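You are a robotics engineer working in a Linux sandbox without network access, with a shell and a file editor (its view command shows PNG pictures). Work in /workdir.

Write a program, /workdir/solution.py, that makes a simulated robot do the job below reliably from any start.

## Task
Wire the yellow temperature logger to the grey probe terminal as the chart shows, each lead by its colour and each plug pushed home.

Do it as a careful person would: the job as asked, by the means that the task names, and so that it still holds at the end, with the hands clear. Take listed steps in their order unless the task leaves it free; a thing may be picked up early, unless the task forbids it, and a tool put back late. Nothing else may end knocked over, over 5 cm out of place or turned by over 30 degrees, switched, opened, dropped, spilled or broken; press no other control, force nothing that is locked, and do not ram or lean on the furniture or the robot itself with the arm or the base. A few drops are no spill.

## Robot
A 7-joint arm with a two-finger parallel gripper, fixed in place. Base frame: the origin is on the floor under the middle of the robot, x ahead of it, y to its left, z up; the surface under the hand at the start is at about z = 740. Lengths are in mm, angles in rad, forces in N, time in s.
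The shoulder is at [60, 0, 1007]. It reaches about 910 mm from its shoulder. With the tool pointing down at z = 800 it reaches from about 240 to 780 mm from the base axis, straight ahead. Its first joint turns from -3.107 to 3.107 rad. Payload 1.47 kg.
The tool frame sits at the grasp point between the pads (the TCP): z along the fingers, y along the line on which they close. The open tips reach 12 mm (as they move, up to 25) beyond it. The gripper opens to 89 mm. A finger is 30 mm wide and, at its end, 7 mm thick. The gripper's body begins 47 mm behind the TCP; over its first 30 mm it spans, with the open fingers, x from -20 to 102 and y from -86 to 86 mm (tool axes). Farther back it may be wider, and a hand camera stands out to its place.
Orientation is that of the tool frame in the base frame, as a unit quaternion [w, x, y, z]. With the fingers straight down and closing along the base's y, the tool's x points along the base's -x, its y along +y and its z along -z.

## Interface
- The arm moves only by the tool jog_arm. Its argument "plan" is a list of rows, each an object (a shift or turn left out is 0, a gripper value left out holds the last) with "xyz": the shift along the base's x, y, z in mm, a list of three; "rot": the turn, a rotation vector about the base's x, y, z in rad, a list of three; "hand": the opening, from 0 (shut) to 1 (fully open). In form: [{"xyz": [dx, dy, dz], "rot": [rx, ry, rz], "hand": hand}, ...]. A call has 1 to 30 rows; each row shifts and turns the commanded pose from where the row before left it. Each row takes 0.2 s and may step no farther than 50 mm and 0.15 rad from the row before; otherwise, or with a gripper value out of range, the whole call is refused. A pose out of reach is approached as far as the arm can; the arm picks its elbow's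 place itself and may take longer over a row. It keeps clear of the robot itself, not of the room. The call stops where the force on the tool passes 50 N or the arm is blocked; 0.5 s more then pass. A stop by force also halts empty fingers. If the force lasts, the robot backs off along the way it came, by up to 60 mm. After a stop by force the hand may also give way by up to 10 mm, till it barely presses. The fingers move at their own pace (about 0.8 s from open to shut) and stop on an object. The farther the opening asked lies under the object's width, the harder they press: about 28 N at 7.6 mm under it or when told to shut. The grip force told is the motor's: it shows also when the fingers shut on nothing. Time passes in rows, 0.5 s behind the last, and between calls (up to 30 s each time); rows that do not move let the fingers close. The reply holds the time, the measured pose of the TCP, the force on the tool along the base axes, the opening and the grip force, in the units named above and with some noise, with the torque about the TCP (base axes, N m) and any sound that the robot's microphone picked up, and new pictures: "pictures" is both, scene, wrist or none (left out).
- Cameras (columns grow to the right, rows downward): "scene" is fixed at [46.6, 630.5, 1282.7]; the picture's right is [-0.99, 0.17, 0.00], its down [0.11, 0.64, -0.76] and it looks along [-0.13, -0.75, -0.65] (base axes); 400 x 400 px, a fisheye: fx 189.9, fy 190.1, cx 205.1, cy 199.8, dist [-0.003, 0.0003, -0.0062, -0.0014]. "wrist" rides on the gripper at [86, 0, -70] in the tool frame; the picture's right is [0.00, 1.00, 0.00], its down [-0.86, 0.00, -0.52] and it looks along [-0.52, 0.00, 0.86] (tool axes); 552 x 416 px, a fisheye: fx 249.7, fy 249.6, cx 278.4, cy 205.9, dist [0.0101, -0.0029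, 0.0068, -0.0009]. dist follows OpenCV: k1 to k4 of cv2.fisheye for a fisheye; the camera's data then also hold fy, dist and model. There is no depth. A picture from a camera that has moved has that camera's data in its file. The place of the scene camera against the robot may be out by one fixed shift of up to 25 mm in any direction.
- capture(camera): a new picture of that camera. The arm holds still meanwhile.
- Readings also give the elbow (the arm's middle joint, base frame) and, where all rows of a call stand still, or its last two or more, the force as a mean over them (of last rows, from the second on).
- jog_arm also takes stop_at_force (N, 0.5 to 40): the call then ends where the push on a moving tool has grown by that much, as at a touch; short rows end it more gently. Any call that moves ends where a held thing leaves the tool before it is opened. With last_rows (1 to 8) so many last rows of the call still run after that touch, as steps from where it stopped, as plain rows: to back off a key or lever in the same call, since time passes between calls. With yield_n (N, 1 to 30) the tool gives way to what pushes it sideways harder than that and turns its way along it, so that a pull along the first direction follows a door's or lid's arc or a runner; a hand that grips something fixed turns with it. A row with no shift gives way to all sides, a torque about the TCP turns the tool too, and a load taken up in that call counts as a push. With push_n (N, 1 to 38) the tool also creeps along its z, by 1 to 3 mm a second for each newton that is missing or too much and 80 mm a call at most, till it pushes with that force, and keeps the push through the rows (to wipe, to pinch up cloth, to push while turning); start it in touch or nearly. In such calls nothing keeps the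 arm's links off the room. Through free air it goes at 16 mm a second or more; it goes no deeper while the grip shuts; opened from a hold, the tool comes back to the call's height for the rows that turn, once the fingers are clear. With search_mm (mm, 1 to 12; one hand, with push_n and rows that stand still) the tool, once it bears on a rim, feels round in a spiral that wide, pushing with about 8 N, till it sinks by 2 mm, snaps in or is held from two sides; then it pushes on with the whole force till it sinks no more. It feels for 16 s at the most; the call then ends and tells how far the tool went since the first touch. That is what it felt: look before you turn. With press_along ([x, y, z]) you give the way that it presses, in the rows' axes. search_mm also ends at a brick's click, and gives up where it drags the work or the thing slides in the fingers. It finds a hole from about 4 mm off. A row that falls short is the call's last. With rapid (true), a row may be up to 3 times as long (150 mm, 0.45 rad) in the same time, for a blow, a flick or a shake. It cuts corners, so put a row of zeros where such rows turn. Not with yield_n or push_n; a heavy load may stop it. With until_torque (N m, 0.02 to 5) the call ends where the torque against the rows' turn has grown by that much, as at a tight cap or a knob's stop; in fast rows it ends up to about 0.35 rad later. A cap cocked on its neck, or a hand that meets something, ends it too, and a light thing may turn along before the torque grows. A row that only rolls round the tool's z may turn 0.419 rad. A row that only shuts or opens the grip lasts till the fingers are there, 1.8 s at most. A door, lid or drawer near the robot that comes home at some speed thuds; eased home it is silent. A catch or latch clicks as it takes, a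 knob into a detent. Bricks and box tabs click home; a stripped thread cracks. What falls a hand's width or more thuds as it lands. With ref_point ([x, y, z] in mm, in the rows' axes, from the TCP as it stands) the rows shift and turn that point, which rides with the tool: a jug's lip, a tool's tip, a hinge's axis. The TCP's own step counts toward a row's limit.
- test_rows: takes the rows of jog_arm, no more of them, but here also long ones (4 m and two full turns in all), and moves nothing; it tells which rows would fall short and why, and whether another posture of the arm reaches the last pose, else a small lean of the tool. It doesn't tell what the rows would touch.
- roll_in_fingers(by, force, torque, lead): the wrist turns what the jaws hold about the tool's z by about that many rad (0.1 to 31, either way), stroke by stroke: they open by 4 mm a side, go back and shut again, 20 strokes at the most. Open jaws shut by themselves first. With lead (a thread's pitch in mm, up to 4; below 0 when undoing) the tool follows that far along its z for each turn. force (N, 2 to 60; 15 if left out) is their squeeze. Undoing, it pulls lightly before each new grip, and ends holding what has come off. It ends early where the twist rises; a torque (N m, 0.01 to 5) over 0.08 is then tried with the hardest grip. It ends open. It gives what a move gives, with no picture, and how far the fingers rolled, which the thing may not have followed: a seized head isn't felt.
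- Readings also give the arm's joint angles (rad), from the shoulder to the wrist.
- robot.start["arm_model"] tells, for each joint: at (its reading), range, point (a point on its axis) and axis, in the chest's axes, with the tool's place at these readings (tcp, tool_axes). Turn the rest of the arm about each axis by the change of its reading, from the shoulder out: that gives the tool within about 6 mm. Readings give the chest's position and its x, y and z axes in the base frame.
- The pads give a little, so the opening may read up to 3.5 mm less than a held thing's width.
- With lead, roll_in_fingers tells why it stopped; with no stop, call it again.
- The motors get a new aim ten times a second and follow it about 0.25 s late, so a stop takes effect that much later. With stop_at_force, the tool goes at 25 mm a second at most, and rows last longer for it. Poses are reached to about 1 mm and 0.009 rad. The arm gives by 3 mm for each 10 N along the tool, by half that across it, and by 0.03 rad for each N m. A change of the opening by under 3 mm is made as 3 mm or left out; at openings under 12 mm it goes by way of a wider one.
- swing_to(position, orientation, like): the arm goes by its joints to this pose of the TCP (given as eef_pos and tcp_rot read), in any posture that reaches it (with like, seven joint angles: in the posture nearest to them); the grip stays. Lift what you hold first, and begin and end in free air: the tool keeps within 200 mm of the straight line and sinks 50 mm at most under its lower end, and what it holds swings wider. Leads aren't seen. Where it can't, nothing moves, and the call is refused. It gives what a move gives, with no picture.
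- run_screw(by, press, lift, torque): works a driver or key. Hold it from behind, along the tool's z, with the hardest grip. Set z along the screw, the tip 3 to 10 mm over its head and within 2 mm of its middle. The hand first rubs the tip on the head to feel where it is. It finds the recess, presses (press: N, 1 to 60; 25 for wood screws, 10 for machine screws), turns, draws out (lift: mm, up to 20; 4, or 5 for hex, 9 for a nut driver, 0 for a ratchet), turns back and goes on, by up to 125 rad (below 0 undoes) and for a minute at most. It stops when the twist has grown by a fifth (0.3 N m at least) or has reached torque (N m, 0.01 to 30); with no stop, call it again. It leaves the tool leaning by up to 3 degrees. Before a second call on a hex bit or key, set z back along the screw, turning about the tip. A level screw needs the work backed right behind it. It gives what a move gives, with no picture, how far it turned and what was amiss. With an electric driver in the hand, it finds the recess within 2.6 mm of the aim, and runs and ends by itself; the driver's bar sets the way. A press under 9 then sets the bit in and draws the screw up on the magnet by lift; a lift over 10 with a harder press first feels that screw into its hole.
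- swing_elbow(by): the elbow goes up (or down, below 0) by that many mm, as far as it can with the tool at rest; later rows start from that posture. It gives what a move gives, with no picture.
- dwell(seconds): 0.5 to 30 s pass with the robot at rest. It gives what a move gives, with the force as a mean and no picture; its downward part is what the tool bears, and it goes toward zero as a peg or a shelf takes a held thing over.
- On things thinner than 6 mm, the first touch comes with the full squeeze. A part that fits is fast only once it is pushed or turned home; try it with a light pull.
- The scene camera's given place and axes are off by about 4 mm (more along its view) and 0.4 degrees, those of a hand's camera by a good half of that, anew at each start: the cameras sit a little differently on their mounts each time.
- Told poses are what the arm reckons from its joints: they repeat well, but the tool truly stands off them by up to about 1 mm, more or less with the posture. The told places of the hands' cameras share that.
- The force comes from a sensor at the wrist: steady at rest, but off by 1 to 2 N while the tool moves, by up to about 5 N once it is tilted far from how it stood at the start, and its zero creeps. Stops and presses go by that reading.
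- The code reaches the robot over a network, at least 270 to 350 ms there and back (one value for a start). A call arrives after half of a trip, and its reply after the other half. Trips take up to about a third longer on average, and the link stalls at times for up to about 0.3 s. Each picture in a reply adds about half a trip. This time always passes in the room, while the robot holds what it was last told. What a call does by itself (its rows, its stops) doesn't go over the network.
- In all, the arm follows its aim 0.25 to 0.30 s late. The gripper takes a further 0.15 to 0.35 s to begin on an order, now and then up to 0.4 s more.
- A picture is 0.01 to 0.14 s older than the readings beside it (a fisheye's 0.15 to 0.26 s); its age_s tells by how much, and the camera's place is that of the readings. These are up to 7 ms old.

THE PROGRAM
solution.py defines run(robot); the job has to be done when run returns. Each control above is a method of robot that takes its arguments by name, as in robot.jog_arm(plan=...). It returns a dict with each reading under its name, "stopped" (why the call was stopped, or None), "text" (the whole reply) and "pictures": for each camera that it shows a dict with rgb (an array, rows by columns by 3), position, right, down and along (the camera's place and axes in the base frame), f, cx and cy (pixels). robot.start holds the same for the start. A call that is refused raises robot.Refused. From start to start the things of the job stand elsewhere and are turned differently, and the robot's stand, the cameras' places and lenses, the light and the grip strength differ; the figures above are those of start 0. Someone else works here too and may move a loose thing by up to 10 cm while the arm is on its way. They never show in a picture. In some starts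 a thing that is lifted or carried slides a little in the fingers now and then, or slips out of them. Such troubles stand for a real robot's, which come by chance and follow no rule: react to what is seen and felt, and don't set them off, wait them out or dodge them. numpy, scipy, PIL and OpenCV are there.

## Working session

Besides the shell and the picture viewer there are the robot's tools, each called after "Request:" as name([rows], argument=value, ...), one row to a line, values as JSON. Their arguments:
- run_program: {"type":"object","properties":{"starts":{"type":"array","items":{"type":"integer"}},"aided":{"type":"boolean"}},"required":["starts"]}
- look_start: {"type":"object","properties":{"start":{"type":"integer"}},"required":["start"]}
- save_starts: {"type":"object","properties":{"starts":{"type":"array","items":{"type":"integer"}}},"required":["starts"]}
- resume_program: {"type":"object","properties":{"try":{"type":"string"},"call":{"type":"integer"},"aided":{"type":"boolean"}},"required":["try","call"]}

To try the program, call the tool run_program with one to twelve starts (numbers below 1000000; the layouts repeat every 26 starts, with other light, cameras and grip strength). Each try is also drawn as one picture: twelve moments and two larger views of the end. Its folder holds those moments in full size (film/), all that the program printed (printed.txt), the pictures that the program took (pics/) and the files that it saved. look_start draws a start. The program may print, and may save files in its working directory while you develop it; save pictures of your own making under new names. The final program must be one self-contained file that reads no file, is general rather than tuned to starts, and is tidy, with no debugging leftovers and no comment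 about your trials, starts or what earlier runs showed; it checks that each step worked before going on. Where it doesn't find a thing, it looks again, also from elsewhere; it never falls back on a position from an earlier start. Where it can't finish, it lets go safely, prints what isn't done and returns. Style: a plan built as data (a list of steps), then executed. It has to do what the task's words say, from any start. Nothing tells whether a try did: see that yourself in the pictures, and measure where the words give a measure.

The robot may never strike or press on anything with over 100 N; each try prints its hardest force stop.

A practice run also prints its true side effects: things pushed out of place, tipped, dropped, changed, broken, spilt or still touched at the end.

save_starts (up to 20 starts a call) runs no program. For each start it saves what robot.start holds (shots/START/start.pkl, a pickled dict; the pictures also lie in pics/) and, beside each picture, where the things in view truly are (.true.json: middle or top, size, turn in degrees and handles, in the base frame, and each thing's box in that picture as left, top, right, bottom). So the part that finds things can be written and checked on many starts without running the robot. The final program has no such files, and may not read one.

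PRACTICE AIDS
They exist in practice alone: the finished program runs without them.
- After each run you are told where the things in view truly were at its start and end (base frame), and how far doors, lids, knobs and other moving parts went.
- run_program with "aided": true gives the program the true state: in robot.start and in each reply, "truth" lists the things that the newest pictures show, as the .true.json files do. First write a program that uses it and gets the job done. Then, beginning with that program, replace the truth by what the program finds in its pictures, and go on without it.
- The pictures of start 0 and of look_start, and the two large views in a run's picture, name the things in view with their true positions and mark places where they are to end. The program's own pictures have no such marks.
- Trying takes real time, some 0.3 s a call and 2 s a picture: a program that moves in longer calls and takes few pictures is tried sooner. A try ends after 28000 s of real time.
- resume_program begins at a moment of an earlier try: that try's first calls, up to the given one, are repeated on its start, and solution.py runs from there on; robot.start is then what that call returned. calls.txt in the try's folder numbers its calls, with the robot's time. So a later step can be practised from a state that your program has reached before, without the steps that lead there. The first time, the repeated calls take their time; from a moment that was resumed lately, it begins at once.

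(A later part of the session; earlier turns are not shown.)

Request:
run_program(starts=[164,165,166,167,168,169,170,171,172,173,174,175])

```text
start 164: the program ran to its end; ended at 1392 s after 547 calls; force stops 0; side effects: none; picture: runs/027_start164/film.png
truly, at the start (base frame, mm): blue lead middle [401.0, 31.0, 748.0]; blue plug middle [484.0, 141.0, 746.0], turned -59.0 degrees; blue plug middle [502.0, 90.0, 746.0], turned -22.0 degrees; white lead middle [259.0, -62.0, 740.0]; white plug middle [403.0, -44.0, 746.0], turned -127.0 degrees; white plug middle [374.0, -132.0, 746.0], turned -97.0 degrees; green lead middle [426.0, 384.0, 742.0]; green plug middle [575.0, 430.0, 746.0], turned -89.0 degrees; green plug middle [548.0, 328.0, 746.0], turned -86.0 degrees; red lead middle [370.0, -215.0, 742.0]; red plug middle [503.0, -187.0, 746.0], turned -85.0 degrees; red plug middle [505.0, -285.0, 746.0], turned -113.0 degrees; orange lead middle [358.0, 259.0, 742.0]; orange plug middle [455.0, 280.0, 746.0], turned -115.0 degrees; orange plug middle [516.0, 220.0, 746.0], turned -119.0 degrees; black lead middle [406.0, 14.0, 743.0]
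truly, at the end (base frame, mm): blue lead middle [488.0, 126.0, 761.0]; blue plug middle [574.0, 301.0, 783.0], turned -89.0 degrees; blue plug middle [575.0, -39.0, 783.0], turned -90.0 degrees; white lead middle [471.0, 111.0, 772.0]; white plug middle [575.0, 1.0, 783.0], turned -90.0 degrees; white plug middle [574.0, 261.0, 783.0], turned -89.0 degrees; green lead middle [480.0, 53.0, 772.0]; green plug middle [576.0, -119.0, 783.0], turned -90.0 degrees; green plug middle [574.0, 221.0, 783.0], turned -89.0 degrees; red lead middle [499.0, 12.0, 770.0]; red plug middle [576.0, -159.0, 783.0], turned -91.0 degrees; red plug middle [574.0, 181.0, 783.0], turned -89.0 degrees; orange lead middle [486.0, -27.0, 766.0]; orange plug middle [575.0, -198.0, 783.0], turned -91.0 degrees; orange plug middle [574.0, 141.0, 783.0], turned -89.0 degrees; black lead middle [446.0, 5.0, 762.0]
All six leads are wired as the chart shows.
HOME 12 of 12 sim 1392 real 2051 calls 546 maps 20

start 165: the program ran to its end; ended at 1254 s after 506 calls; force stops 0; side effects: none; picture: runs/027_start165/film.png
truly, at the start (base frame, mm): blue lead middle [121.0, 511.0, 750.0]; blue plug middle [175.0, 602.0, 753.0], turned -86.0 degrees; blue plug middle [249.0, 597.0, 753.0], turned -61.0 degrees; white lead middle [295.0, 279.0, 750.0]; white plug middle [382.0, 372.0, 753.0], turned -52.0 degrees; white plug middle [411.0, 366.0, 753.0], turned -53.0 degrees; green lead middle [-32.0, 588.0, 749.0]; green plug middle [49.0, 721.0, 753.0], turned -36.0 degrees; green plug middle [52.0, 666.0, 753.0], turned -34.0 degrees; red lead middle [483.0, 171.0, 740.0]; red plug middle [438.0, 307.0, 753.0], turned -2.0 degrees; red plug middle [588.0, 293.0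, 754.0], turned -16.0 degrees; orange lead middle [61.0, 555.0, 749.0]; orange plug middle [93.0, 649.0, 753.0], turned -75.0 degrees; orange plug middle [203.0, 641.0, 753.0], turned -66.0 degrees; black lead middle [204.0, 270.0, 749.0]
truly, at the end (base frame, mm): blue lead middle [195.0, 526.0, 778.0]; blue plug middle [138.0, 718.0, 790.0], turned -43.0 degrees; blue plug middle [385.0, 486.0, 790.0], turned -43.0 degrees; white lead middle [199.0, 534.0, 768.0]; white plug middle [356.0, 513.0, 790.0], turned -44.0 degrees; white plug middle [167.0, 691.0, 790.0], turned -43.0 degrees; green lead middle [260.0, 488.0, 775.0]; green plug middle [443.0, 432.0, 790.0], turned -44.0 degrees; green plug middle [196.0, 664.0, 790.0], turned -43.0 degrees; red lead middle [299.0, 467.0, 774.0]; red plug middle [473.0, 404.0, 790.0], turned -43.0 degrees; red plug middle [225.0, 637.0, 790.0], turned -43.0 degrees; orange lead middle [309.0, 422.0, 785.0]; orange plug middle [502.0, 377.0, 790.0], turned -43.0 degrees; orange plug middle [254.0, 609.0, 790.0], turned -43.0 degrees; black lead middle [275.0, 420.0, 762.0]
All six leads are wired as the chart shows.
HOME 12 of 12 sim 1254 real 1627 calls 504 maps 17

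start 166: the program ran to its end; ended at 1280 s after 519 calls; force stops 0; side effects: none; picture: runs/027_start166/film.png
truly, at the start (base frame, mm): blue lead middle [322.0, 195.0, 734.0]; blue plug middle [452.0, 216.0, 739.0], turned -98.0 degrees; blue plug middle [463.0, 158.0, 739.0], turned -89.0 degrees; white lead middle [427.0, 13.0, 737.0]; white plug middle [564.0, 33.0, 739.0], turned -94.0 degrees; white plug middle [560.0, -19.0, 739.0], turned -94.0 degrees; green lead middle [429.0, 526.0, 734.0]; green plug middle [565.0, 572.0, 739.0], turned -88.0 degrees; green plug middle [552.0, 541.0, 739.0], turned -55.0 degrees; red lead middle [356.0, -101.0, 734.0]; red plug middle [445.0, -7.0, 739.0], turned -67.0 degrees; red plug middle [507.0, -69.0, 739.0], turned -68.0 degrees; orange lead middle [423.0, 359.0, 734.0]; orange plug middle [542.0, 409.0, 739.0], turned -78.0 degrees; orange plug middle [567.0, 378.0, 739.0], turned -77.0 degrees; black lead middle [375.0, 43.0, 734.0]
truly, at the end (base frame, mm): blue lead middle [495.0, 241.0, 753.0]; blue plug middle [578.0, 419.0, 774.0], turned -83.0 degrees; blue plug middle [613.0, 83.0, 774.0], turned -84.0 degrees; white lead middle [506.0, 239.0, 757.0]; white plug middle [609.0, 121.0, 774.0], turned -84.0 degrees; white plug middle [582.0, 381.0, 774.0], turned -83.0 degrees; green lead middle [512.0, 166.0, 760.0]; green plug middle [621.0, 6.0, 774.0], turned -84.0 degrees; green plug middle [586.0, 343.0, 774.0], turned -84.0 degrees; red lead middle [508.0, 124.0, 754.0]; red plug middle [590.0, 304.0, 774.0], turned -84.0 degrees; red plug middle [625.0, -33.0, 774.0], turned -85.0 degrees; orange lead middle [525.0, 89.0, 762.0]; orange plug middle [629.0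, -71.0, 774.0], turned -85.0 degrees; orange plug middle [594.0, 266.0, 774.0], turned -84.0 degrees; black lead middle [482.0, 121.0, 748.0]
All six leads are wired as the chart shows.
HOME 12 of 12 sim 1280 real 1667 calls 519 maps 17

start 167: the program ran to its end; ended at 2437 s after 1012 calls; force stops 0; side effects: none; picture: runs/027_start167/film.png
truly, at the start (base frame, mm): blue lead middle [532.0, 79.0, 739.0]; blue plug middle [643.0, 185.0, 742.0], turned -61.0 degrees; blue plug middle [642.0, 125.0, 741.0], turned -36.0 degrees; white lead middle [463.0, -59.0, 740.0]; white plug middle [569.0, -96.0, 745.0], turned -98.0 degrees; white plug middle [571.0, -140.0, 742.0], turned -137.0 degrees; green lead middle [536.0, 365.0, 737.0]; green plug middle [672.0, 406.0, 742.0], turned -98.0 degrees; green plug middle [669.0, 348.0, 742.0], turned -72.0 degrees; red lead middle [588.0, -175.0, 737.0]; red plug middle [698.0, -87.0, 742.0], turned -91.0 degrees; red plug middle [697.0, -139.0, 742.0], turned -91.0 degrees; orange lead middle [537.0, 147.0, 737.0]; orange plug middle [658.0, 241.0, 742.0], turned -65.0 degrees; orange plug middle [610.0, 208.0, 742.0], turned -6.0 degrees; black lead middle [567.0, -32.0, 738.0]
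truly, at the end (base frame, mm): blue lead middle [632.0, 121.0, 765.0]; blue plug middle [722.0, -41.0, 778.0], turned -87.0 degrees; blue plug middle [698.0, 298.0, 778.0], turned -86.0 degrees; white lead middle [636.0, 103.0, 768.0]; white plug middle [718.0, -1.0, 778.0], turned -86.0 degrees; white plug middle [701.0, 258.0, 778.0], turned -85.0 degrees; green lead middle [639.0, 36.0, 770.0]; green plug middle [727.0, -120.0, 778.0], turned -86.0 degrees; green plug middle [704.0, 218.0, 778.0], turned -85.0 degrees; red lead middle [568.0, 125.0, 753.0]; red plug middle [707.0, 179.0, 778.0], turned -86.0 degrees; red plug middle [575.0, 17.0, 742.0], turned 153.0 degrees; orange lead middle [628.0, -30.0, 764.0]; orange plug middle [733.0, -200.0, 778.0], turned -87.0 degrees; orange plug middle [709.0, 139.0, 778.0], turned -86.0 degrees; black lead middle [605.0, 41.0, 754.0]
plug in end 5 of 12: the arm did not get to [668.  -5. 832.]: stopped in row 3: the force on the tool changed by as much as was asked; the commanded pose now lies on the row's line, as far along as the tool got
plug in end 6 of 12: the white plug in socket 1 of the terminal is not there
plug in end 6 of 12: the fingers came down on a cord
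plug in end 6 of 12: the fingers came down on a cord
plug in end 6 of 12: the fingers came down on a cord
plug in end 6 of 12: the arm did not get to [668.  -5. 828.]: stopped in row 15: the force on the tool changed by as much as was asked; the commanded pose now lies on the row's line, as far along as the tool got
plug in end 6 of 12: the plug in the fingers does not look white
plug in end 6 of 12: the white plug in socket 1 of the terminal is not there
plug in end 11 of 12: the fingers came down on a cord
ABORTED
HOME 11 of 11 sim 2437 real 3063 calls 1012 maps 39

start 168: the program ran to its end; ended at 2011 s after 874 calls; force stops 0; side effects: none; picture: runs/027_start168/film.png
truly, at the start (base frame, mm): blue lead middle [214.0, 397.0, 745.0]; blue plug middle [338.0, 476.0, 748.0], turned -44.0 degrees; blue plug middle [289.0, 483.0, 748.0], turned -30.0 degrees; white lead middle [260.0, 209.0, 746.0]; white plug middle [324.0, 323.0, 748.0], turned -44.0 degrees; white plug middle [383.0, 290.0, 748.0], turned -57.0 degrees; green lead middle [-22.0, 557.0, 744.0]; green plug middle [45.0, 672.0, 748.0], turned -31.0 degrees; green plug middle [82.0, 638.0, 748.0], turned -81.0 degrees; red lead middle [351.0, 200.0, 744.0]; red plug middle [468.0, 306.0, 748.0], turned -61.0 degrees; red plug middle [478.0, 203.0, 748.0], turned -57.0 degrees; orange lead middle [92.0, 497.0, 744.0]; orange plug middle [223.0, 567.0, 748.0], turned -29.0 degrees; orange plug middle [190.0, 539.0, 748.0], turned -58.0 degrees; black lead middle [280.0, 391.0, 744.0]
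truly, at the end (base frame, mm): blue lead middle [263.0, 493.0, 778.0]; white lead middle [262.0, 468.0, 769.0]; green lead middle [316.0, 438.0, 769.0]; red lead middle [333.0, 404.0, 760.0]; red plug middle [529.0, 363.0, 783.0], turned -42.0 degrees; orange lead middle [-204.0, 542.0, 727.0]; orange plug middle [-67.0, 532.0, 748.0], turned -87.0 degrees; orange plug middle [-81.0, 546.0, 749.0], turned -85.0 degrees; black lead middle [325.0, 448.0, 760.0]; large fountain tier middle [-142.0, 658.0, 758.0], turned -42.0 degrees; medium fountain tier middle [-39.0, 774.0, 756.0], turned -42.0 degrees; medium column tube middle [-242.0, 734.0, 782.0], turned -42.0 degrees; short column tube middle [-182.0, 801.0, 769.0], turned -42.0 degrees; fountain crown middle [-119.0, 872.0, 758.0], turned -42.0 degrees; drying peg middle [22.0, 880.0, 759.0], turned -42.0 degrees; fountain base middle [-284.0, 905.0, 802.0], turned -42.0 degrees
truly, parts that move: burger press lever turns from 0 (shut) to 80 (open) degrees: 80 at the start, 80 to 80 on the way, 80 at the end
plug in end 9 of 12: the fingers came down on a cord
plug in end 11 of 12: the arm did not get to [-146.  568.  876.]: stopped in row 2: the arm was blocked (arm near the robot's body); the commanded pose is now the measured one
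plug in end 11 of 12: the fingers came down on something
plug in end 11 of 12: the fingers came down on something
plug in end 11 of 12: the fingers came down on something
plug in end 11 of 12: the fingers came down on something
plug in end 11 of 12: the fingers came down on something
plug in end 11 of 12: the fingers came down on something
plug in end 11 of 12: the fingers came down on something
plug in end 11 of 12: the fingers came down on something
plug in end 11 of 12: the fingers came down on something
plug in end 11 of 12: the fingers came down on something
ABORTED
HOME 10 of 10 sim 2011 real 2240 calls 857 maps 35

start 169: the program ran to its end; ended at 1851 s after 808 calls; force stops 0; side effects: none; picture: runs/027_start169/film.png
truly, at the start (base frame, mm): blue lead middle [207.0, 441.0, 751.0]; blue plug middle [283.0, 535.0, 756.0], turned -71.0 degrees; blue plug middle [345.0, 509.0, 756.0], turned -44.0 degrees; white lead middle [333.0, 243.0, 751.0]; white plug middle [420.0, 354.0, 756.0], turned -50.0 degrees; white plug middle [431.0, 332.0, 756.0], turned -39.0 degrees; green lead middle [74.0, 408.0, 752.0]; green plug middle [119.0, 542.0, 755.0], turned -31.0 degrees; green plug middle [161.0, 514.0, 756.0], turned -34.0 degrees; red lead middle [442.0, 128.0, 751.0]; red plug middle [442.0, 261.0, 756.0], turned -33.0 degrees; red plug middle [572.0, 227.0, 756.0], turned -37.0 degrees; orange lead middle [91.0, 491.0, 751.0]; orange plug middle [159.0, 614.0, 756.0], turned -40.0 degrees; orange plug middle [199.0, 580.0, 756.0], turned -40.0 degrees; black lead middle [165.0, 315.0, 751.0]
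truly, at the end (base frame, mm): blue lead middle [274.0, 518.0, 775.0]; blue plug middle [442.0, 459.0, 792.0], turned 138.0 degrees; white lead middle [236.0, 480.0, 775.0]; white plug middle [412.0, 485.0, 792.0], turned -41.0 degrees; green lead middle [489.0, 352.0, 761.0]; green plug middle [503.0, 407.0, 792.0], turned 139.0 degrees; green plug middle [445.0, 216.0, 756.0], turned -48.0 degrees; red lead middle [349.0, 430.0, 777.0]; red plug middle [532.0, 381.0, 792.0], turned -42.0 degrees; red plug middle [276.0, 603.0, 792.0], turned -40.0 degrees; orange lead middle [380.0, 404.0, 776.0]; orange plug middle [562.0, 355.0, 792.0], turned -42.0 degrees; orange plug middle [306.0, 577.0, 792.0], turned -40.0 degrees; black lead middle [323.0, 392.0, 769.0]; black plug middle [336.0, 551.0, 792.0], turned -41.0 degrees; black plug middle [473.0, 433.0, 792.0], turned -41.0 degrees
plug in end 12 of 12: no loose plug is in reach
plug in end 12 of 12: no loose plug is in reach
plug in end 12 of 12: no loose plug is in reach
plug in end 12 of 12: no loose plug is in reach
plug in end 12 of 12: no loose plug is in reach
plug in end 12 of 12: no loose plug is in reach
plug in end 12 of 12: no loose plug is in reach
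plug in end 12 of 12: no loose plug is in reach
plug in end 12 of 12: no loose plug is in reach
plug in end 12 of 12: no loose plug is in reach
plug in end 12 of 12: no loose plug is in reach
plug in end 12 of 12: no loose plug is in reach
Not done: could not plug in end 12 of 12.
Not home: the green plug in socket 3 of the logger.
HOME 11 of 11 sim 1850 real 2934 calls 808 maps 26

start 170: the program ran to its end; ended at 1404 s after 591 calls; force stops 0; side effects: none; picture: runs/027_start170/film.png
truly, at the start (base frame, mm): blue lead middle [426.0, 290.0, 744.0]; blue plug middle [559.0, 337.0, 749.0], turned -83.0 degrees; blue plug middle [564.0, 286.0, 749.0], turned -84.0 degrees; white lead middle [411.0, -34.0, 744.0]; white plug middle [412.0, 116.0, 749.0], turned -28.0 degrees; white plug middle [538.0, 53.0, 749.0], turned -36.0 degrees; green lead middle [339.0, 422.0, 746.0]; green plug middle [420.0, 528.0, 749.0], turned -59.0 degrees; green plug middle [472.0, 486.0, 749.0], turned -51.0 degrees; red lead middle [498.0, -126.0, 744.0]; red plug middle [632.0, -56.0, 749.0], turned -64.0 degrees; red plug middle [627.0, -121.0, 749.0], turned -74.0 degrees; orange lead middle [350.0, 395.0, 745.0]; orange plug middle [484.0, 427.0, 749.0], turned -90.0 degrees; orange plug middle [489.0, 371.0, 749.0], turned -85.0 degrees; black lead middle [378.0, 196.0, 744.0]
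truly, at the end (base frame, mm): blue lead middle [476.0, 309.0, 761.0]; blue plug middle [556.0, 487.0, 785.0], turned -83.0 degrees; blue plug middle [594.0, 150.0, 785.0], turned -84.0 degrees; white lead middle [482.0, 305.0, 767.0]; white plug middle [590.0, 190.0, 785.0], turned -84.0 degrees; white plug middle [560.0, 448.0, 785.0], turned -82.0 degrees; green lead middle [493.0, 234.0, 772.0]; green plug middle [604.0, 71.0, 785.0], turned -84.0 degrees; green plug middle [565.0, 408.0, 785.0], turned -83.0 degrees; red lead middle [508.0, 191.0, 777.0]; red plug middle [609.0, 31.0, 785.0], turned -84.0 degrees; red plug middle [570.0, 368.0, 785.0], turned -83.0 degrees; orange lead middle [490.0, 157.0, 771.0]; orange plug middle [574.0, 329.0, 785.0], turned -83.0 degrees; orange plug middle [612.0, -9.0, 785.0], turned -84.0 degrees; black lead middle [463.0, 178.0, 762.0]
plug in end 6 of 12: the black plug in socket 6 of the logger is not there
All six leads are wired as the chart shows.
HOME 12 of 12 sim 1404 real 1705 calls 591 maps 21

start 171: the program ran to its end; ended at 1585 s after 690 calls; force stops 0; side effects: none; picture: runs/027_start171/film.png
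truly, at the start (base frame, mm): blue lead middle [266.0, 454.0, 736.0]; blue plug middle [396.0, 507.0, 739.0], turned -81.0 degrees; blue plug middle [406.0, 456.0, 739.0], turned -79.0 degrees; white lead middle [359.0, 149.0, 733.0]; white plug middle [364.0, 284.0, 739.0], turned -48.0 degrees; white plug middle [485.0, 244.0, 739.0], turned -34.0 degrees; green lead middle [221.0, 619.0, 735.0]; green plug middle [260.0, 766.0, 739.0], turned -16.0 degrees; green plug middle [286.0, 723.0, 739.0], turned -22.0 degrees; red lead middle [529.0, 115.0, 735.0]; red plug middle [629.0, 209.0, 739.0], turned -44.0 degrees; red plug middle [648.0, 182.0, 739.0], turned -57.0 degrees; orange lead middle [235.0, 444.0, 736.0]; orange plug middle [277.0, 578.0, 739.0], turned -32.0 degrees; orange plug middle [319.0, 554.0, 740.0], turned -25.0 degrees; black lead middle [331.0, 255.0, 735.0]
truly, at the end (base frame, mm): blue lead middle [334.0, 450.0, 752.0]; blue plug middle [279.0, 641.0, 776.0], turned -44.0 degrees; blue plug middle [524.0, 405.0, 776.0], turned -44.0 degrees; white lead middle [339.0, 457.0, 754.0]; white plug middle [495.0, 433.0, 776.0], turned -45.0 degrees; white plug middle [308.0, 613.0, 776.0], turned -44.0 degrees; green lead middle [394.0, 403.0, 767.0]; green plug middle [581.0, 350.0, 776.0], turned -44.0 degrees; green plug middle [336.0, 585.0, 776.0], turned -43.0 degrees; red lead middle [426.0, 375.0, 762.0]; red plug middle [610.0, 322.0, 775.0], turned -44.0 degrees; red plug middle [365.0, 558.0, 776.0], turned -44.0 degrees; orange lead middle [477.0, 373.0, 770.0]; orange plug middle [394.0, 530.0, 776.0], turned -43.0 degrees; orange plug middle [638.0, 295.0, 776.0], turned 136.0 degrees; black lead middle [399.0, 347.0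, 750.0]
plug in end 9 of 12: the fingers closed to 1.6 mm, not on a lead
All six leads are wired as the chart shows.
HOME 12 of 12 sim 1585 real 2060 calls 690 maps 23

start 172: the program ran to its end; ended at 1367 s after 560 calls; force stops 0; side effects: none; picture: runs/027_start172/film.png
truly, at the start (base frame, mm): blue lead middle [378.0, 274.0, 741.0]; blue plug middle [479.0, 225.0, 744.0], turned -85.0 degrees; blue plug middle [513.0, 247.0, 744.0], turned -76.0 degrees; white lead middle [397.0, 57.0, 740.0]; white plug middle [513.0, 34.0, 744.0], turned -121.0 degrees; white plug middle [537.0, 8.0, 744.0], turned -97.0 degrees; green lead middle [337.0, 512.0, 740.0]; green plug middle [473.0, 554.0, 744.0], turned -73.0 degrees; green plug middle [455.0, 420.0, 744.0], turned -111.0 degrees; red lead middle [328.0, -14.0, 740.0]; red plug middle [479.0, -59.0, 744.0], turned -126.0 degrees; red plug middle [399.0, -117.0, 744.0], turned -134.0 degrees; orange lead middle [409.0, 394.0, 740.0]; orange plug middle [536.0, 388.0, 744.0], turned -88.0 degrees; orange plug middle [550.0, 372.0, 744.0], turned -102.0 degrees; black lead middle [389.0, 130.0, 741.0]
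truly, at the end (base frame, mm): blue lead middle [513.0, 249.0, 767.0]; blue plug middle [596.0, 85.0, 778.0], turned -86.0 degrees; blue plug middle [571.0, 421.0, 779.0], turned -85.0 degrees; white lead middle [489.0, 229.0, 765.0]; white plug middle [594.0, 122.0, 779.0], turned -86.0 degrees; white plug middle [574.0, 384.0, 779.0], turned -85.0 degrees; green lead middle [499.0, 174.0, 765.0]; green plug middle [602.0, 9.0, 779.0], turned -86.0 degrees; green plug middle [577.0, 346.0, 779.0], turned -85.0 degrees; red lead middle [515.0, 133.0, 771.0]; red plug middle [605.0, -29.0, 779.0], turned -86.0 degrees; red plug middle [580.0, 308.0, 779.0], turned -85.0 degrees; orange lead middle [496.0, 108.0, 768.0]; orange plug middle [608.0, -66.0, 779.0], turned -86.0 degrees; orange plug middle [583.0, 270.0, 779.0], turned -86.0 degrees; black lead middle [485.0, 138.0, 754.0]
All six leads are wired as the chart shows.
HOME 12 of 12 sim 1366 real 1638 calls 560 maps 19

start 173: the program ran to its end; ended at 1337 s after 546 calls; force stops 0; side effects: none; picture: runs/027_start173/film.png
truly, at the start (base frame, mm): blue lead middle [335.0, 96.0, 741.0]; blue plug middle [434.0, 207.0, 743.0], turned -49.0 degrees; blue plug middle [441.0, 167.0, 744.0], turned -42.0 degrees; white lead middle [338.0, -20.0, 742.0]; white plug middle [438.0, -51.0, 743.0], turned -139.0 degrees; white plug middle [483.0, -65.0, 745.0], turned -116.0 degrees; green lead middle [452.0, 520.0, 740.0]; green plug middle [582.0, 512.0, 743.0], turned -116.0 degrees; green plug middle [577.0, 438.0, 743.0], turned -117.0 degrees; red lead middle [353.0, -133.0, 741.0]; red plug middle [493.0, -165.0, 743.0], turned -127.0 degrees; red plug middle [467.0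, -124.0, 743.0], turned -65.0 degrees; orange lead middle [352.0, 380.0, 739.0]; orange plug middle [475.0, 396.0, 743.0], turned -98.0 degrees; orange plug middle [499.0, 338.0, 743.0], turned -104.0 degrees; black lead middle [353.0, 100.0, 740.0]
truly, at the end (base frame, mm): blue lead middle [456.0, 202.0, 760.0]; blue plug middle [574.0, 51.0, 780.0], turned 97.0 degrees; blue plug middle [534.0, 389.0, 780.0], turned 97.0 degrees; white lead middle [464.0, 208.0, 759.0]; white plug middle [570.0, 92.0, 780.0], turned -83.0 degrees; white plug middle [539.0, 349.0, 780.0], turned -83.0 degrees; green lead middle [471.0, 131.0, 769.0]; green plug middle [584.0, -29.0, 780.0], turned -83.0 degrees; green plug middle [544.0, 309.0, 780.0], turned -83.0 degrees; red lead middle [478.0, 87.0, 775.0]; red plug middle [589.0, -69.0, 780.0], turned -84.0 degrees; red plug middle [548.0, 269.0, 780.0], turned -83.0 degrees; orange lead middle [485.0, 51.0, 774.0]; orange plug middle [594.0, -109.0, 780.0], turned -84.0 degrees; orange plug middle [553.0, 228.0, 780.0], turned -82.0 degrees; black lead middle [468.0, 94.0, 758.0]
All six leads are wired as the chart shows.
HOME 12 of 12 sim 1337 real 1580 calls 544 maps 19

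start 174: the program ran to its end; ended at 2524 s after 873 calls; force stops 0; side effects: tl blue lead is still touched; picture: runs/027_start174/film.png
truly, at the start (base frame, mm): blue lead middle [341.0, 319.0, 736.0]; blue plug middle [371.0, 450.0, 741.0], turned -18.0 degrees; blue plug middle [416.0, 442.0, 741.0], turned -23.0 degrees; white lead middle [460.0, 111.0, 740.0]; white plug middle [482.0, 262.0, 742.0], turned -6.0 degrees; white plug middle [461.0, 219.0, 741.0], turned 17.0 degrees; green lead middle [130.0, 599.0, 736.0]; green plug middle [238.0, 702.0, 741.0], turned -46.0 degrees; green plug middle [249.0, 640.0, 741.0], turned -49.0 degrees; red lead middle [428.0, 129.0, 738.0]; red plug middle [554.0, 190.0, 741.0], turned -77.0 degrees; red plug middle [566.0, 139.0, 741.0], turned -77.0 degrees; orange lead middle [244.0, 452.0, 736.0]; orange plug middle [330.0, 554.0, 741.0], turned -46.0 degrees; orange plug middle [362.0, 533.0, 741.0], turned -52.0 degrees; black lead middle [348.0, 198.0, 738.0]
truly, at the end (base frame, mm): blue lead middle [230.0, 283.0, 733.0]; blue plug middle [311.0, 389.0, 741.0], turned -46.0 degrees; blue plug middle [327.0, 381.0, 741.0], turned -36.0 degrees; white lead middle [459.0, -15.0, 731.0]; white plug middle [482.0, 117.0, 741.0], turned -19.0 degrees; white plug middle [499.0, 112.0, 741.0], turned 3.0 degrees; green lead middle [158.0, 496.0, 736.0]; green plug middle [197.0, 634.0, 741.0], turned -15.0 degrees; green plug middle [231.0, 606.0, 741.0], turned -27.0 degrees; red lead middle [340.0, 354.0, 755.0]; red plug middle [393.0, 553.0, 777.0], turned -50.0 degrees; red plug middle [434.0, 201.0, 742.0], turned -101.0 degrees; orange lead middle [140.0, 337.0,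 730.0]; orange plug middle [241.0, 448.0, 741.0], turned -43.0 degrees; orange plug middle [253.0, 391.0, 741.0], turned -43.0 degrees; black lead middle [402.0, 378.0, 763.0]
plug in end 1 of 12: the pin did not find the socket
plug in end 1 of 12: the fingers came down on a cord
plug in end 2 of 12: the pin did not find the socket
plug in end 3 of 12: the pin did not find the socket
plug in end 3 of 12: the arm did not get to [337. 560. 792.]: stopped in row 4: the force on the tool changed by as much as was asked; the commanded pose now lies on the row's line, as far along as the tool got
plug in end 3 of 12: the pin did not find the socket
plug in end 3 of 12: the pin did not find the socket
plug in end 3 of 12: the pin did not find the socket
plug in end 3 of 12: the pin did not find the socket
plug in end 4 of 12: the pin did not find the socket
ABORTED
HOME 3 of 3 sim 2524 real 4462 calls 873 maps 23

start 175: the program ran to its end; ended at 1429 s after 592 calls; force stops 0; side effects: none; picture: runs/027_start175/film.png
truly, at the start (base frame, mm): blue lead middle [365.0, 261.0, 749.0]; blue plug middle [523.0, 293.0, 753.0], turned -102.0 degrees; blue plug middle [456.0, 146.0, 753.0], turned -100.0 degrees; white lead middle [323.0, -17.0, 751.0]; white plug middle [399.0, -95.0, 753.0], turned -116.0 degrees; white plug middle [436.0, -113.0, 753.0], turned -136.0 degrees; green lead middle [480.0, 368.0, 749.0]; green plug middle [600.0, 445.0, 753.0], turned -79.0 degrees; green plug middle [627.0, 318.0, 753.0], turned -92.0 degrees; red lead middle [478.0, -297.0, 749.0]; red plug middle [593.0, -260.0, 753.0], turned -107.0 degrees; red plug middle [628.0, -318.0, 753.0], turned -82.0 degrees; orange lead middle [416.0, 237.0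, 749.0]; orange plug middle [555.0, 226.0, 753.0], turned -105.0 degrees; orange plug middle [541.0, 176.0, 753.0], turned -105.0 degrees; black lead middle [417.0, -38.0, 752.0]
truly, at the end (base frame, mm): blue lead middle [493.0, 121.0, 767.0]; blue plug middle [604.0, 282.0, 789.0], turned -94.0 degrees; blue plug middle [580.0, -56.0, 789.0], turned -94.0 degrees; white lead middle [503.0, 119.0, 777.0]; white plug middle [583.0, -17.0, 789.0], turned -94.0 degrees; white plug middle [602.0, 243.0, 789.0], turned -94.0 degrees; green lead middle [496.0, 43.0, 780.0]; green plug middle [575.0, -133.0, 789.0], turned -95.0 degrees; green plug middle [599.0, 204.0, 789.0], turned -93.0 degrees; red lead middle [491.0, 2.0, 781.0]; red plug middle [572.0, -172.0, 789.0], turned -94.0 degrees; red plug middle [596.0, 166.0, 789.0], turned -94.0 degrees; orange lead middle [497.0, -33.0, 776.0]; orange plug middle [569.0, -210.0, 789.0], turned -95.0 degrees; orange plug middle [593.0, 127.0, 789.0], turned -94.0 degrees; black lead middle [460.0, 15.0, 763.0]
plug in end 11 of 12: the fingers came down on something
All six leads are wired as the chart shows.
HOME 12 of 12 sim 1429 real 1625 calls 592 maps 21
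```

```bash
cd /workdir && python3 sm.py 027_start174 027_start168 027_start169 027_start167
```

```text
== 027_start174
0 #35 t64 L5 orange -13,91 y0.11 p0.2 c115 s1.32 tug [ -1 200]
1 #56 t112 L5 orange 29,134 y0.36 p0.0 c100 s1.28 tug [108 237]
2 #79 t166 L6 blue 95,107 y0.58 p0.0 c0 s1.32 L0 SEARCH SEARCH SEARCH SEARCH !the pin did not find the socket
3 #136 t350 L5 blue 117,161 y-0.07 p0.0 c130 s1.32 tug [109 270]
4 #159 t405 L6 black 226,162 y0.15 p0.0 c69 s1.28 L5 !the fingers came down on a cord
5 #177 t443 L5 black 257,150 y-0.06 p0.0 c125 s1.23 T2 snap@1
6 #202 t502 L5 black 193,116 y0.20 p0.0 c0 s1.22 L5 SEARCH SEARCH SEARCH SEARCH !the pin did not find the socket
7 #258 t678 L5 black 185,118 y0.03 p0.0 c0 s1.27 L5 SEARCH SEARCH SEARCH snap@10
8 #308 t817 L7 blue 123,212 y0.24 p0.0 c43 s1.32 T1 SEARCH SEARCH SEARCH SEARCH !the pin did not find the socket
9 #365 t1010 L5 orange 64,200 y0.23 p0.0 c99 s1.31 tug [ 61 249]
10 #386 t1057 L5 green -134,90 y0.05 p0.2 c0 s1.31 L2 !the arm did not get to [337. 560. 792.]: stop
11 #415 t1132 L5 green -127,120 y0.07 p0.0 c3 s1.31 L2 SEARCH SEARCH SEARCH SEARCH !the pin did not find the socket
12 #471 t1318 L5 blue 121,250 y0.11 p0.0 c258 s1.18 tug [126 299]
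13 #494 t1370 L6 white 427,222 y0.85 p0.0 c328 s1.12 tug [452 264]
14 #515 t1417 L5 white 440,246 y0.80 p0.0 c201 s1.11 tug [504 309]
15 #536 t1466 L5 white 461,261 y1.27 p0.0 c193 s1.22 tug [508 245]
16 #557 t1514 L5 white 405,231 y0.59 p0.0 c253 s1.14 tug [490 299]
17 #578 t1561 L5 green -158,118 y0.47 p0.0 c124 s1.31 L2 SEARCH SEARCH SEARCH SEARCH !the pin did not find the socket
18 #635 t1743 L5 green -118,94 y0.47 p0.0 c9 s1.31 L2 SEARCH SEARCH SEARCH SEARCH !the pin did not find the socket
19 #693 t1930 L6 red 375,209 y-1.10 p0.0 c150 s1.32 tug [277 259 ]
20 #714 t1980 L5 red 345,231 y-1.02 p0.0 c69 s1.32 L3 SEARCH SEARCH SEARCH SEARCH !the pin did not find the socket
21 #773 t2177 L5 red 332,167 y-1.16 p0.0 c107 s1.32 L3 SEARCH SEARCH SEARCH SEARCH snap@10
22 #827 t2348 L5 red 344,235 y-1.46 p0.0 c0 s1.32 T4 SEARCH SEARCH SEARCH SEARCH !the pin did not find the socket
== 027_start168
0 #35 t67 L5 white 230,193 y-0.04 p0.0 c82 s1.29 tug [227 243]
1 #56 t115 L5 black 216,60 y-0.57 p0.38 c147 s1.26 tug [165 243]
2 #78 t172 L5 black 155,108 y-0.47 p0.0 c145 s1.26 tug [133 235]
3 #99 t224 L5 orange -66,195 y-0.85 p0.0 c174 s1.05 tug [-118 241]
4 #120 t272 L5 blue 60,181 y-0.67 p0.0 c223 s1.31 tug [-63 265]
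5 #142 t324 L5 red 345,110 y-0.33 p0.0 c91 s1.29 tug [342 179]
6 #165 t377 L6 orange -107,228 y-0.83 p0.0 c174 s1.01 tug [-158 275]
7 #186 t426 L5 black 164,237 y-0.97 p0.0 c193 s1.15 tug [122 265 ]
8 #209 t478 L6 black 167,199 y-0.99 p0.0 c31 s1.25 T2 FORK snap@30
9 #244 t561 L5 black 189,233 y-0.93 p0.0 c6 s1.21 L5 snap@18
10 #270 t628 L5 green -163,109 y-0.68 p0.0 c0 s1.30 L2 snap@18
11 #296 t692 L5 green -216,58 y0.64 p0.2 c0 s1.29 T3 FORK snap@22
12 #333 t792 L6 blue -12,232 y-0.98 p0.0 c240 s1.04 tug [-136 269]
13 #356 t842 L6 white 223,221 y-0.16 p0.0 c59 s1.30 T0 snap@18
14 #382 t907 L5 white 312,150 y0.04 p0.0 c0 s1.29 L1 FORK snap@30
15 #418 t998 L5 red 319,141 y-1.38 p0.0 c35 s1.29 L3 snap@18
16 #445 t1067 L5 red 277,202 y-1.31 p0.0 c0 s1.29 T4 snap@18
17 #473 t1134 L6 blue -179,315 y-0.73 p0.0 c564 s1.14 tug [-229 312]
18 #496 t1190 L6 orange -133,248 y-0.91 p0.0 c656 s0.96 tug [-220 227 ] !the fingers came down on a cord
19 #514 t1228 L5 blue -256,367 y-2.47 p0.0 c662 s1.11 tug [-259 317]
20 #535 t1279 L5 blue -58,227 y-0.84 p0.0 c193 s1.31 L0 FORK snap@30
21 #570 t1362 L5 blue -34,255 y-2.08 p0.0 c0 s1.31 T1 FORK snap@30
22 #612 t1465 L5 orange -182,279 y-1.07 p0.0 c268 s0.97 tug [-230 288] !the arm did not get to [-146.  568.  876.]: s
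23 #645 t1538 L5 orange -223,286 y-1.22 p0.0 c407 s0.95 tug [-263 316]
24 #668 t1590 L6 orange -164,253 y-0.54 p0.0 c1098 s1.21 L4 !the fingers came down on something
25 #688 t1638 L7 orange -170,262 y-0.51 p0.0 c1149 s1.22 tug [-218 270] !the fingers came down on something
26 #709 t1688 L7 orange -165,254 y-0.51 p0.0 c1103 s1.23 L4 !the fingers came down on something
27 #725 t1722 L5 orange -209,291 y-1.07 p0.0 c1236 s1.24 tug [-253  314]
28 #756 t1784 L10 orange -204,286 y-0.83 p0.0 c1430 s1.10 L4 !the fingers came down on something
29 #772 t1818 L5 orange -203,287 y-0.76 p0.0 c1451 s1.19 L4 !the fingers came down on something
30 #788 t1854 L5 orange -203,287 y-0.75 p0.0 c1437 s1.19 L4 !the fingers came down on something
31 #804 t1890 L5 orange -226,285 y-0.75 p0.0 c1869 s1.19 L4 !the fingers came down on something
32 #820 t1925 L5 orange -203,288 y-0.77 p0.0 c1461 s1.19 L4 !the fingers came down on something
33 #836 t1960 L5 orange -226,285 y-0.74 p0.0 c1902 s1.21 L4 !the fingers came down on something
34 #852 t1996 L5 orange -203,289 y-0.78 p0.0 c1539 s1.17 L4 !the fingers came down on something
== 027_start169
0 #35 t70 L5 orange -75,101 y0.03 p0.2 c120 s1.32 tug [-109 226]
1 #58 t126 L6 black 75,182 y0.21 p0.0 c127 s1.31 tug [ 70 231]
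2 #81 t179 L6 white 284,150 y-0.11 p0.0 c118 s1.29 tug [274 239]
3 #104 t234 L6 blue 132,61 y-0.08 p0.38 c151 s1.31 tug [118 230]
4 #128 t292 L6 black 72,271 y-0.03 p0.0 c296 s1.20 tug [ 42 311 ]
5 #151 t344 L6 blue 120,306 y-0.95 p0.0 c294 s1.29 tug [-10 309]
6 #172 t397 L5 blue 83,251 y-1.20 p0.0 c214 s1.32 tug [ 33 239]
7 #195 t447 L6 blue 88,222 y-1.34 p0.0 c351 s1.32 T1 snap@10
8 #220 t512 L5 blue 31,106 y0.79 p0.0 c363 s1.31 L0 FORK snap@22
9 #254 t591 L5 black 165,182 y0.09 p0.0 c82 s1.26 tug [169 231]
10 #275 t641 L5 red 371,168 y0.15 p0.0 c20 s1.31 T4 snap@18
11 #301 t704 L5 red 493,106 y-0.02 p0.0 c0 s1.32 L3 FORK snap@22
12 #338 t800 L6 white 227,201 y0.53 p0.0 c112 s1.21 tug [252 244]
13 #363 t855 L7 white 320,184 y0.18 p0.0 c112 s1.32 tug [328 233]
14 #384 t901 L5 orange -26,109 y0.00 p0.0 c0 s1.32 L4 snap@18
15 #410 t964 L5 orange -136,186 y0.46 p0.0 c0 s1.32 T5 snap@18
16 #437 t1047 L5 green 117,212 y1.50 p0.0 c298 s1.17 tug [233 305]
17 #469 t1116 L10 green 292,230 y2.45 p0.0 c173 s1.32 tug [417 148]
18 #495 t1179 L7 black 144,258 y-0.44 p0.0 c178 s1.26 tug [110 295]
19 #518 t1229 L6 black 184,225 y0.11 p0.0 c38 s1.27 T2 snap@18
20 #546 t1297 L6 black 121,211 y1.15 p0.0 c87 s1.24 L5 snap@10
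21 #573 t1361 L6 white 253,243 y0.54 p0.0 c169 s1.10 tug [278 285]
22 #596 t1414 L6 white 259,253 y0.49 p0.0 c131 s1.32 L1 snap@18
23 #623 t1489 L5 white 297,199 y-1.35 p0.0 c0 s1.33 T0 FORK snap@30
24 #660 t1576 L6 green 156,171 y2.02 p0.0 c689 s1.26 tug [205 178]
25 #681 t1624 L5 green 185,190 y2.13 p0.0 c455 s1.31 T3 SEARCH snap@18 !no loose plug is in reach !no loose plug is in reach !no loose plug is in reach !no loose plug is in reach !no loose plug is in reach !no loose plug is in reach !no loose plug is in reach !no loose plug is in reach !no loose plug is in reach !no loose plug is in reach !no loose plug is in reach !no loose plug is in reach
== 027_start167
0 #35 t74 L5 red 300,97 y0.94 p0.0 c152 s1.30 tug [453 209 ]
1 #57 t131 L5 blue 104,110 y0.81 p0.0 c113 s1.31 tug [140 144]
2 #80 t186 L6 orange -37,79 y0.36 p0.38 c154 s1.32 tug [-62 185]
3 #103 t239 L6 black 193,79 y0.03 p0.2 c157 s1.30 tug [198 248]
4 #127 t297 L6 black 238,110 y0.12 p0.0 c123 s1.29 tug [245 179]
5 #150 t350 L6 blue 37,132 y0.43 p0.0 c200 s1.32 tug [ 56 281]
6 #172 t402 L5 blue 122,159 y0.30 p0.0 c119 s1.31 tug [148 244]
7 #195 t456 L6 black 243,169 y0.17 p0.0 c42 s1.30 T2 FORK snap@30
8 #230 t538 L5 black 169,182 y0.53 p0.0 c0 s1.30 L5 FORK snap@30
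9 #265 t619 L5 green -149,51 y0.25 p0.38 c0 s1.32 L2 snap@18
10 #291 t682 L5 green -208,41 y0.06 p0.2 c0 s1.31 T3 snap@18
11 #318 t761 L5 white 269,165 y-0.78 p0.0 c428 s1.15 T0 !the arm did not get to [668.  -5. 832.]: stop
12 #340 t806 L5 white 325,170 y-0.86 p0.0 c256 s1.32 L1 FORK snap@22
13 #375 t898 L5 white 260,164 y-1.33 p0.0 c230 s1.32 T0 FORK !the white plug in socket 1 of the terminal is !the white plug in socket 1 of the terminal is
14 #416 t993 L5 white 240,61 y-0.70 p0.38 c392 s1.22 tug [264 188]
15 #440 t1046 L6 white 249,107 y-0.96 p0.0 c996 s1.19 tug [242 217] !the fingers came down on a cord
16 #460 t1087 L6 white 213,130 y-0.35 p0.0 c911 s1.25 tug [240 236] !the fingers came down on a cord
17 #480 t1124 L6 white 215,130 y-0.39 p0.0 c922 s1.27 tug [237 237] !the fingers came down on a cord
18 #498 t1159 L5 white 260,104 y-0.92 p0.0 c1166 s1.25 T0 !the arm did not get to [668.  -5. 828.]: stop
19 #519 t1212 L5 blue 153,254 y0.43 p0.0 c254 s1.31 tug [199 306]
20 #540 t1264 L5 red 492,234 y0.92 p0.0 c269 s1.31 tug [507 281]
21 #561 t1311 L5 blue 84,274 y0.61 p0.0 c299 s1.31 tug [288 225]
22 #583 t1363 L5 white 224,110 y-0.56 p0.0 c462 s0.95 T0 !the plug in the fingers does not look white
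23 #608 t1430 L5 white 163,184 y-1.41 p0.0 c373 s1.26 tug [-44 216]
24 #630 t1483 L5 white 164,137 y0.31 p0.0 c407 s1.32 T0 FORK !the white plug in socket 1 of the terminal is !the white plug in socket 1 of the terminal is
25 #665 t1563 L5 white 147,174 y-1.23 p0.0 c416 s1.31 tug [-50 244]
26 #687 t1619 L5 white -70,218 y-1.76 p0.0 c323 s1.22 tug [-148  67]
27 #709 t1675 L5 white -136,77 y-2.06 p0.0 c256 s1.31 tug [-245  88]
28 #730 t1726 L5 white -124,77 y-1.10 p0.0 c0 s1.32 T0 snap@1
29 #757 t1798 L5 orange 28,225 y0.63 p0.0 c42 s1.30 L4 FORK snap@30
30 #792 t1879 L5 orange -69,187 y0.61 p0.0 c0 s1.31 T5 snap@18
31 #821 t1962 L6 blue 180,241 y1.09 p0.0 c126 s1.32 L0 snap@18
32 #848 t2037 L5 blue 62,171 y-1.65 p0.0 c220 s1.29 tug [-123 212]
33 #872 t2094 L6 blue -5,207 y-1.73 p0.0 c0 s1.31 T1 snap@18
34 #899 t2164 L5 red 488,265 y0.71 p0.0 c265 s1.27 tug [493 314]
35 #923 t2223 L6 red 468,283 y0.45 p0.0 c912 s1.18 tug [511 307] !the fingers came down on a cord
36 #941 t2260 L5 red 491,258 y-0.23 p0.0 c864 s1.24 tug [401 270]
37 #964 t2312 L6 red 385,300 y-0.43 p0.0 c439 s1.32 tug [336 311]
38 #987 t2361 L6 red 414,243 y-0.94 p0.0 c277 s1.31 L3 FORK snap@30
```

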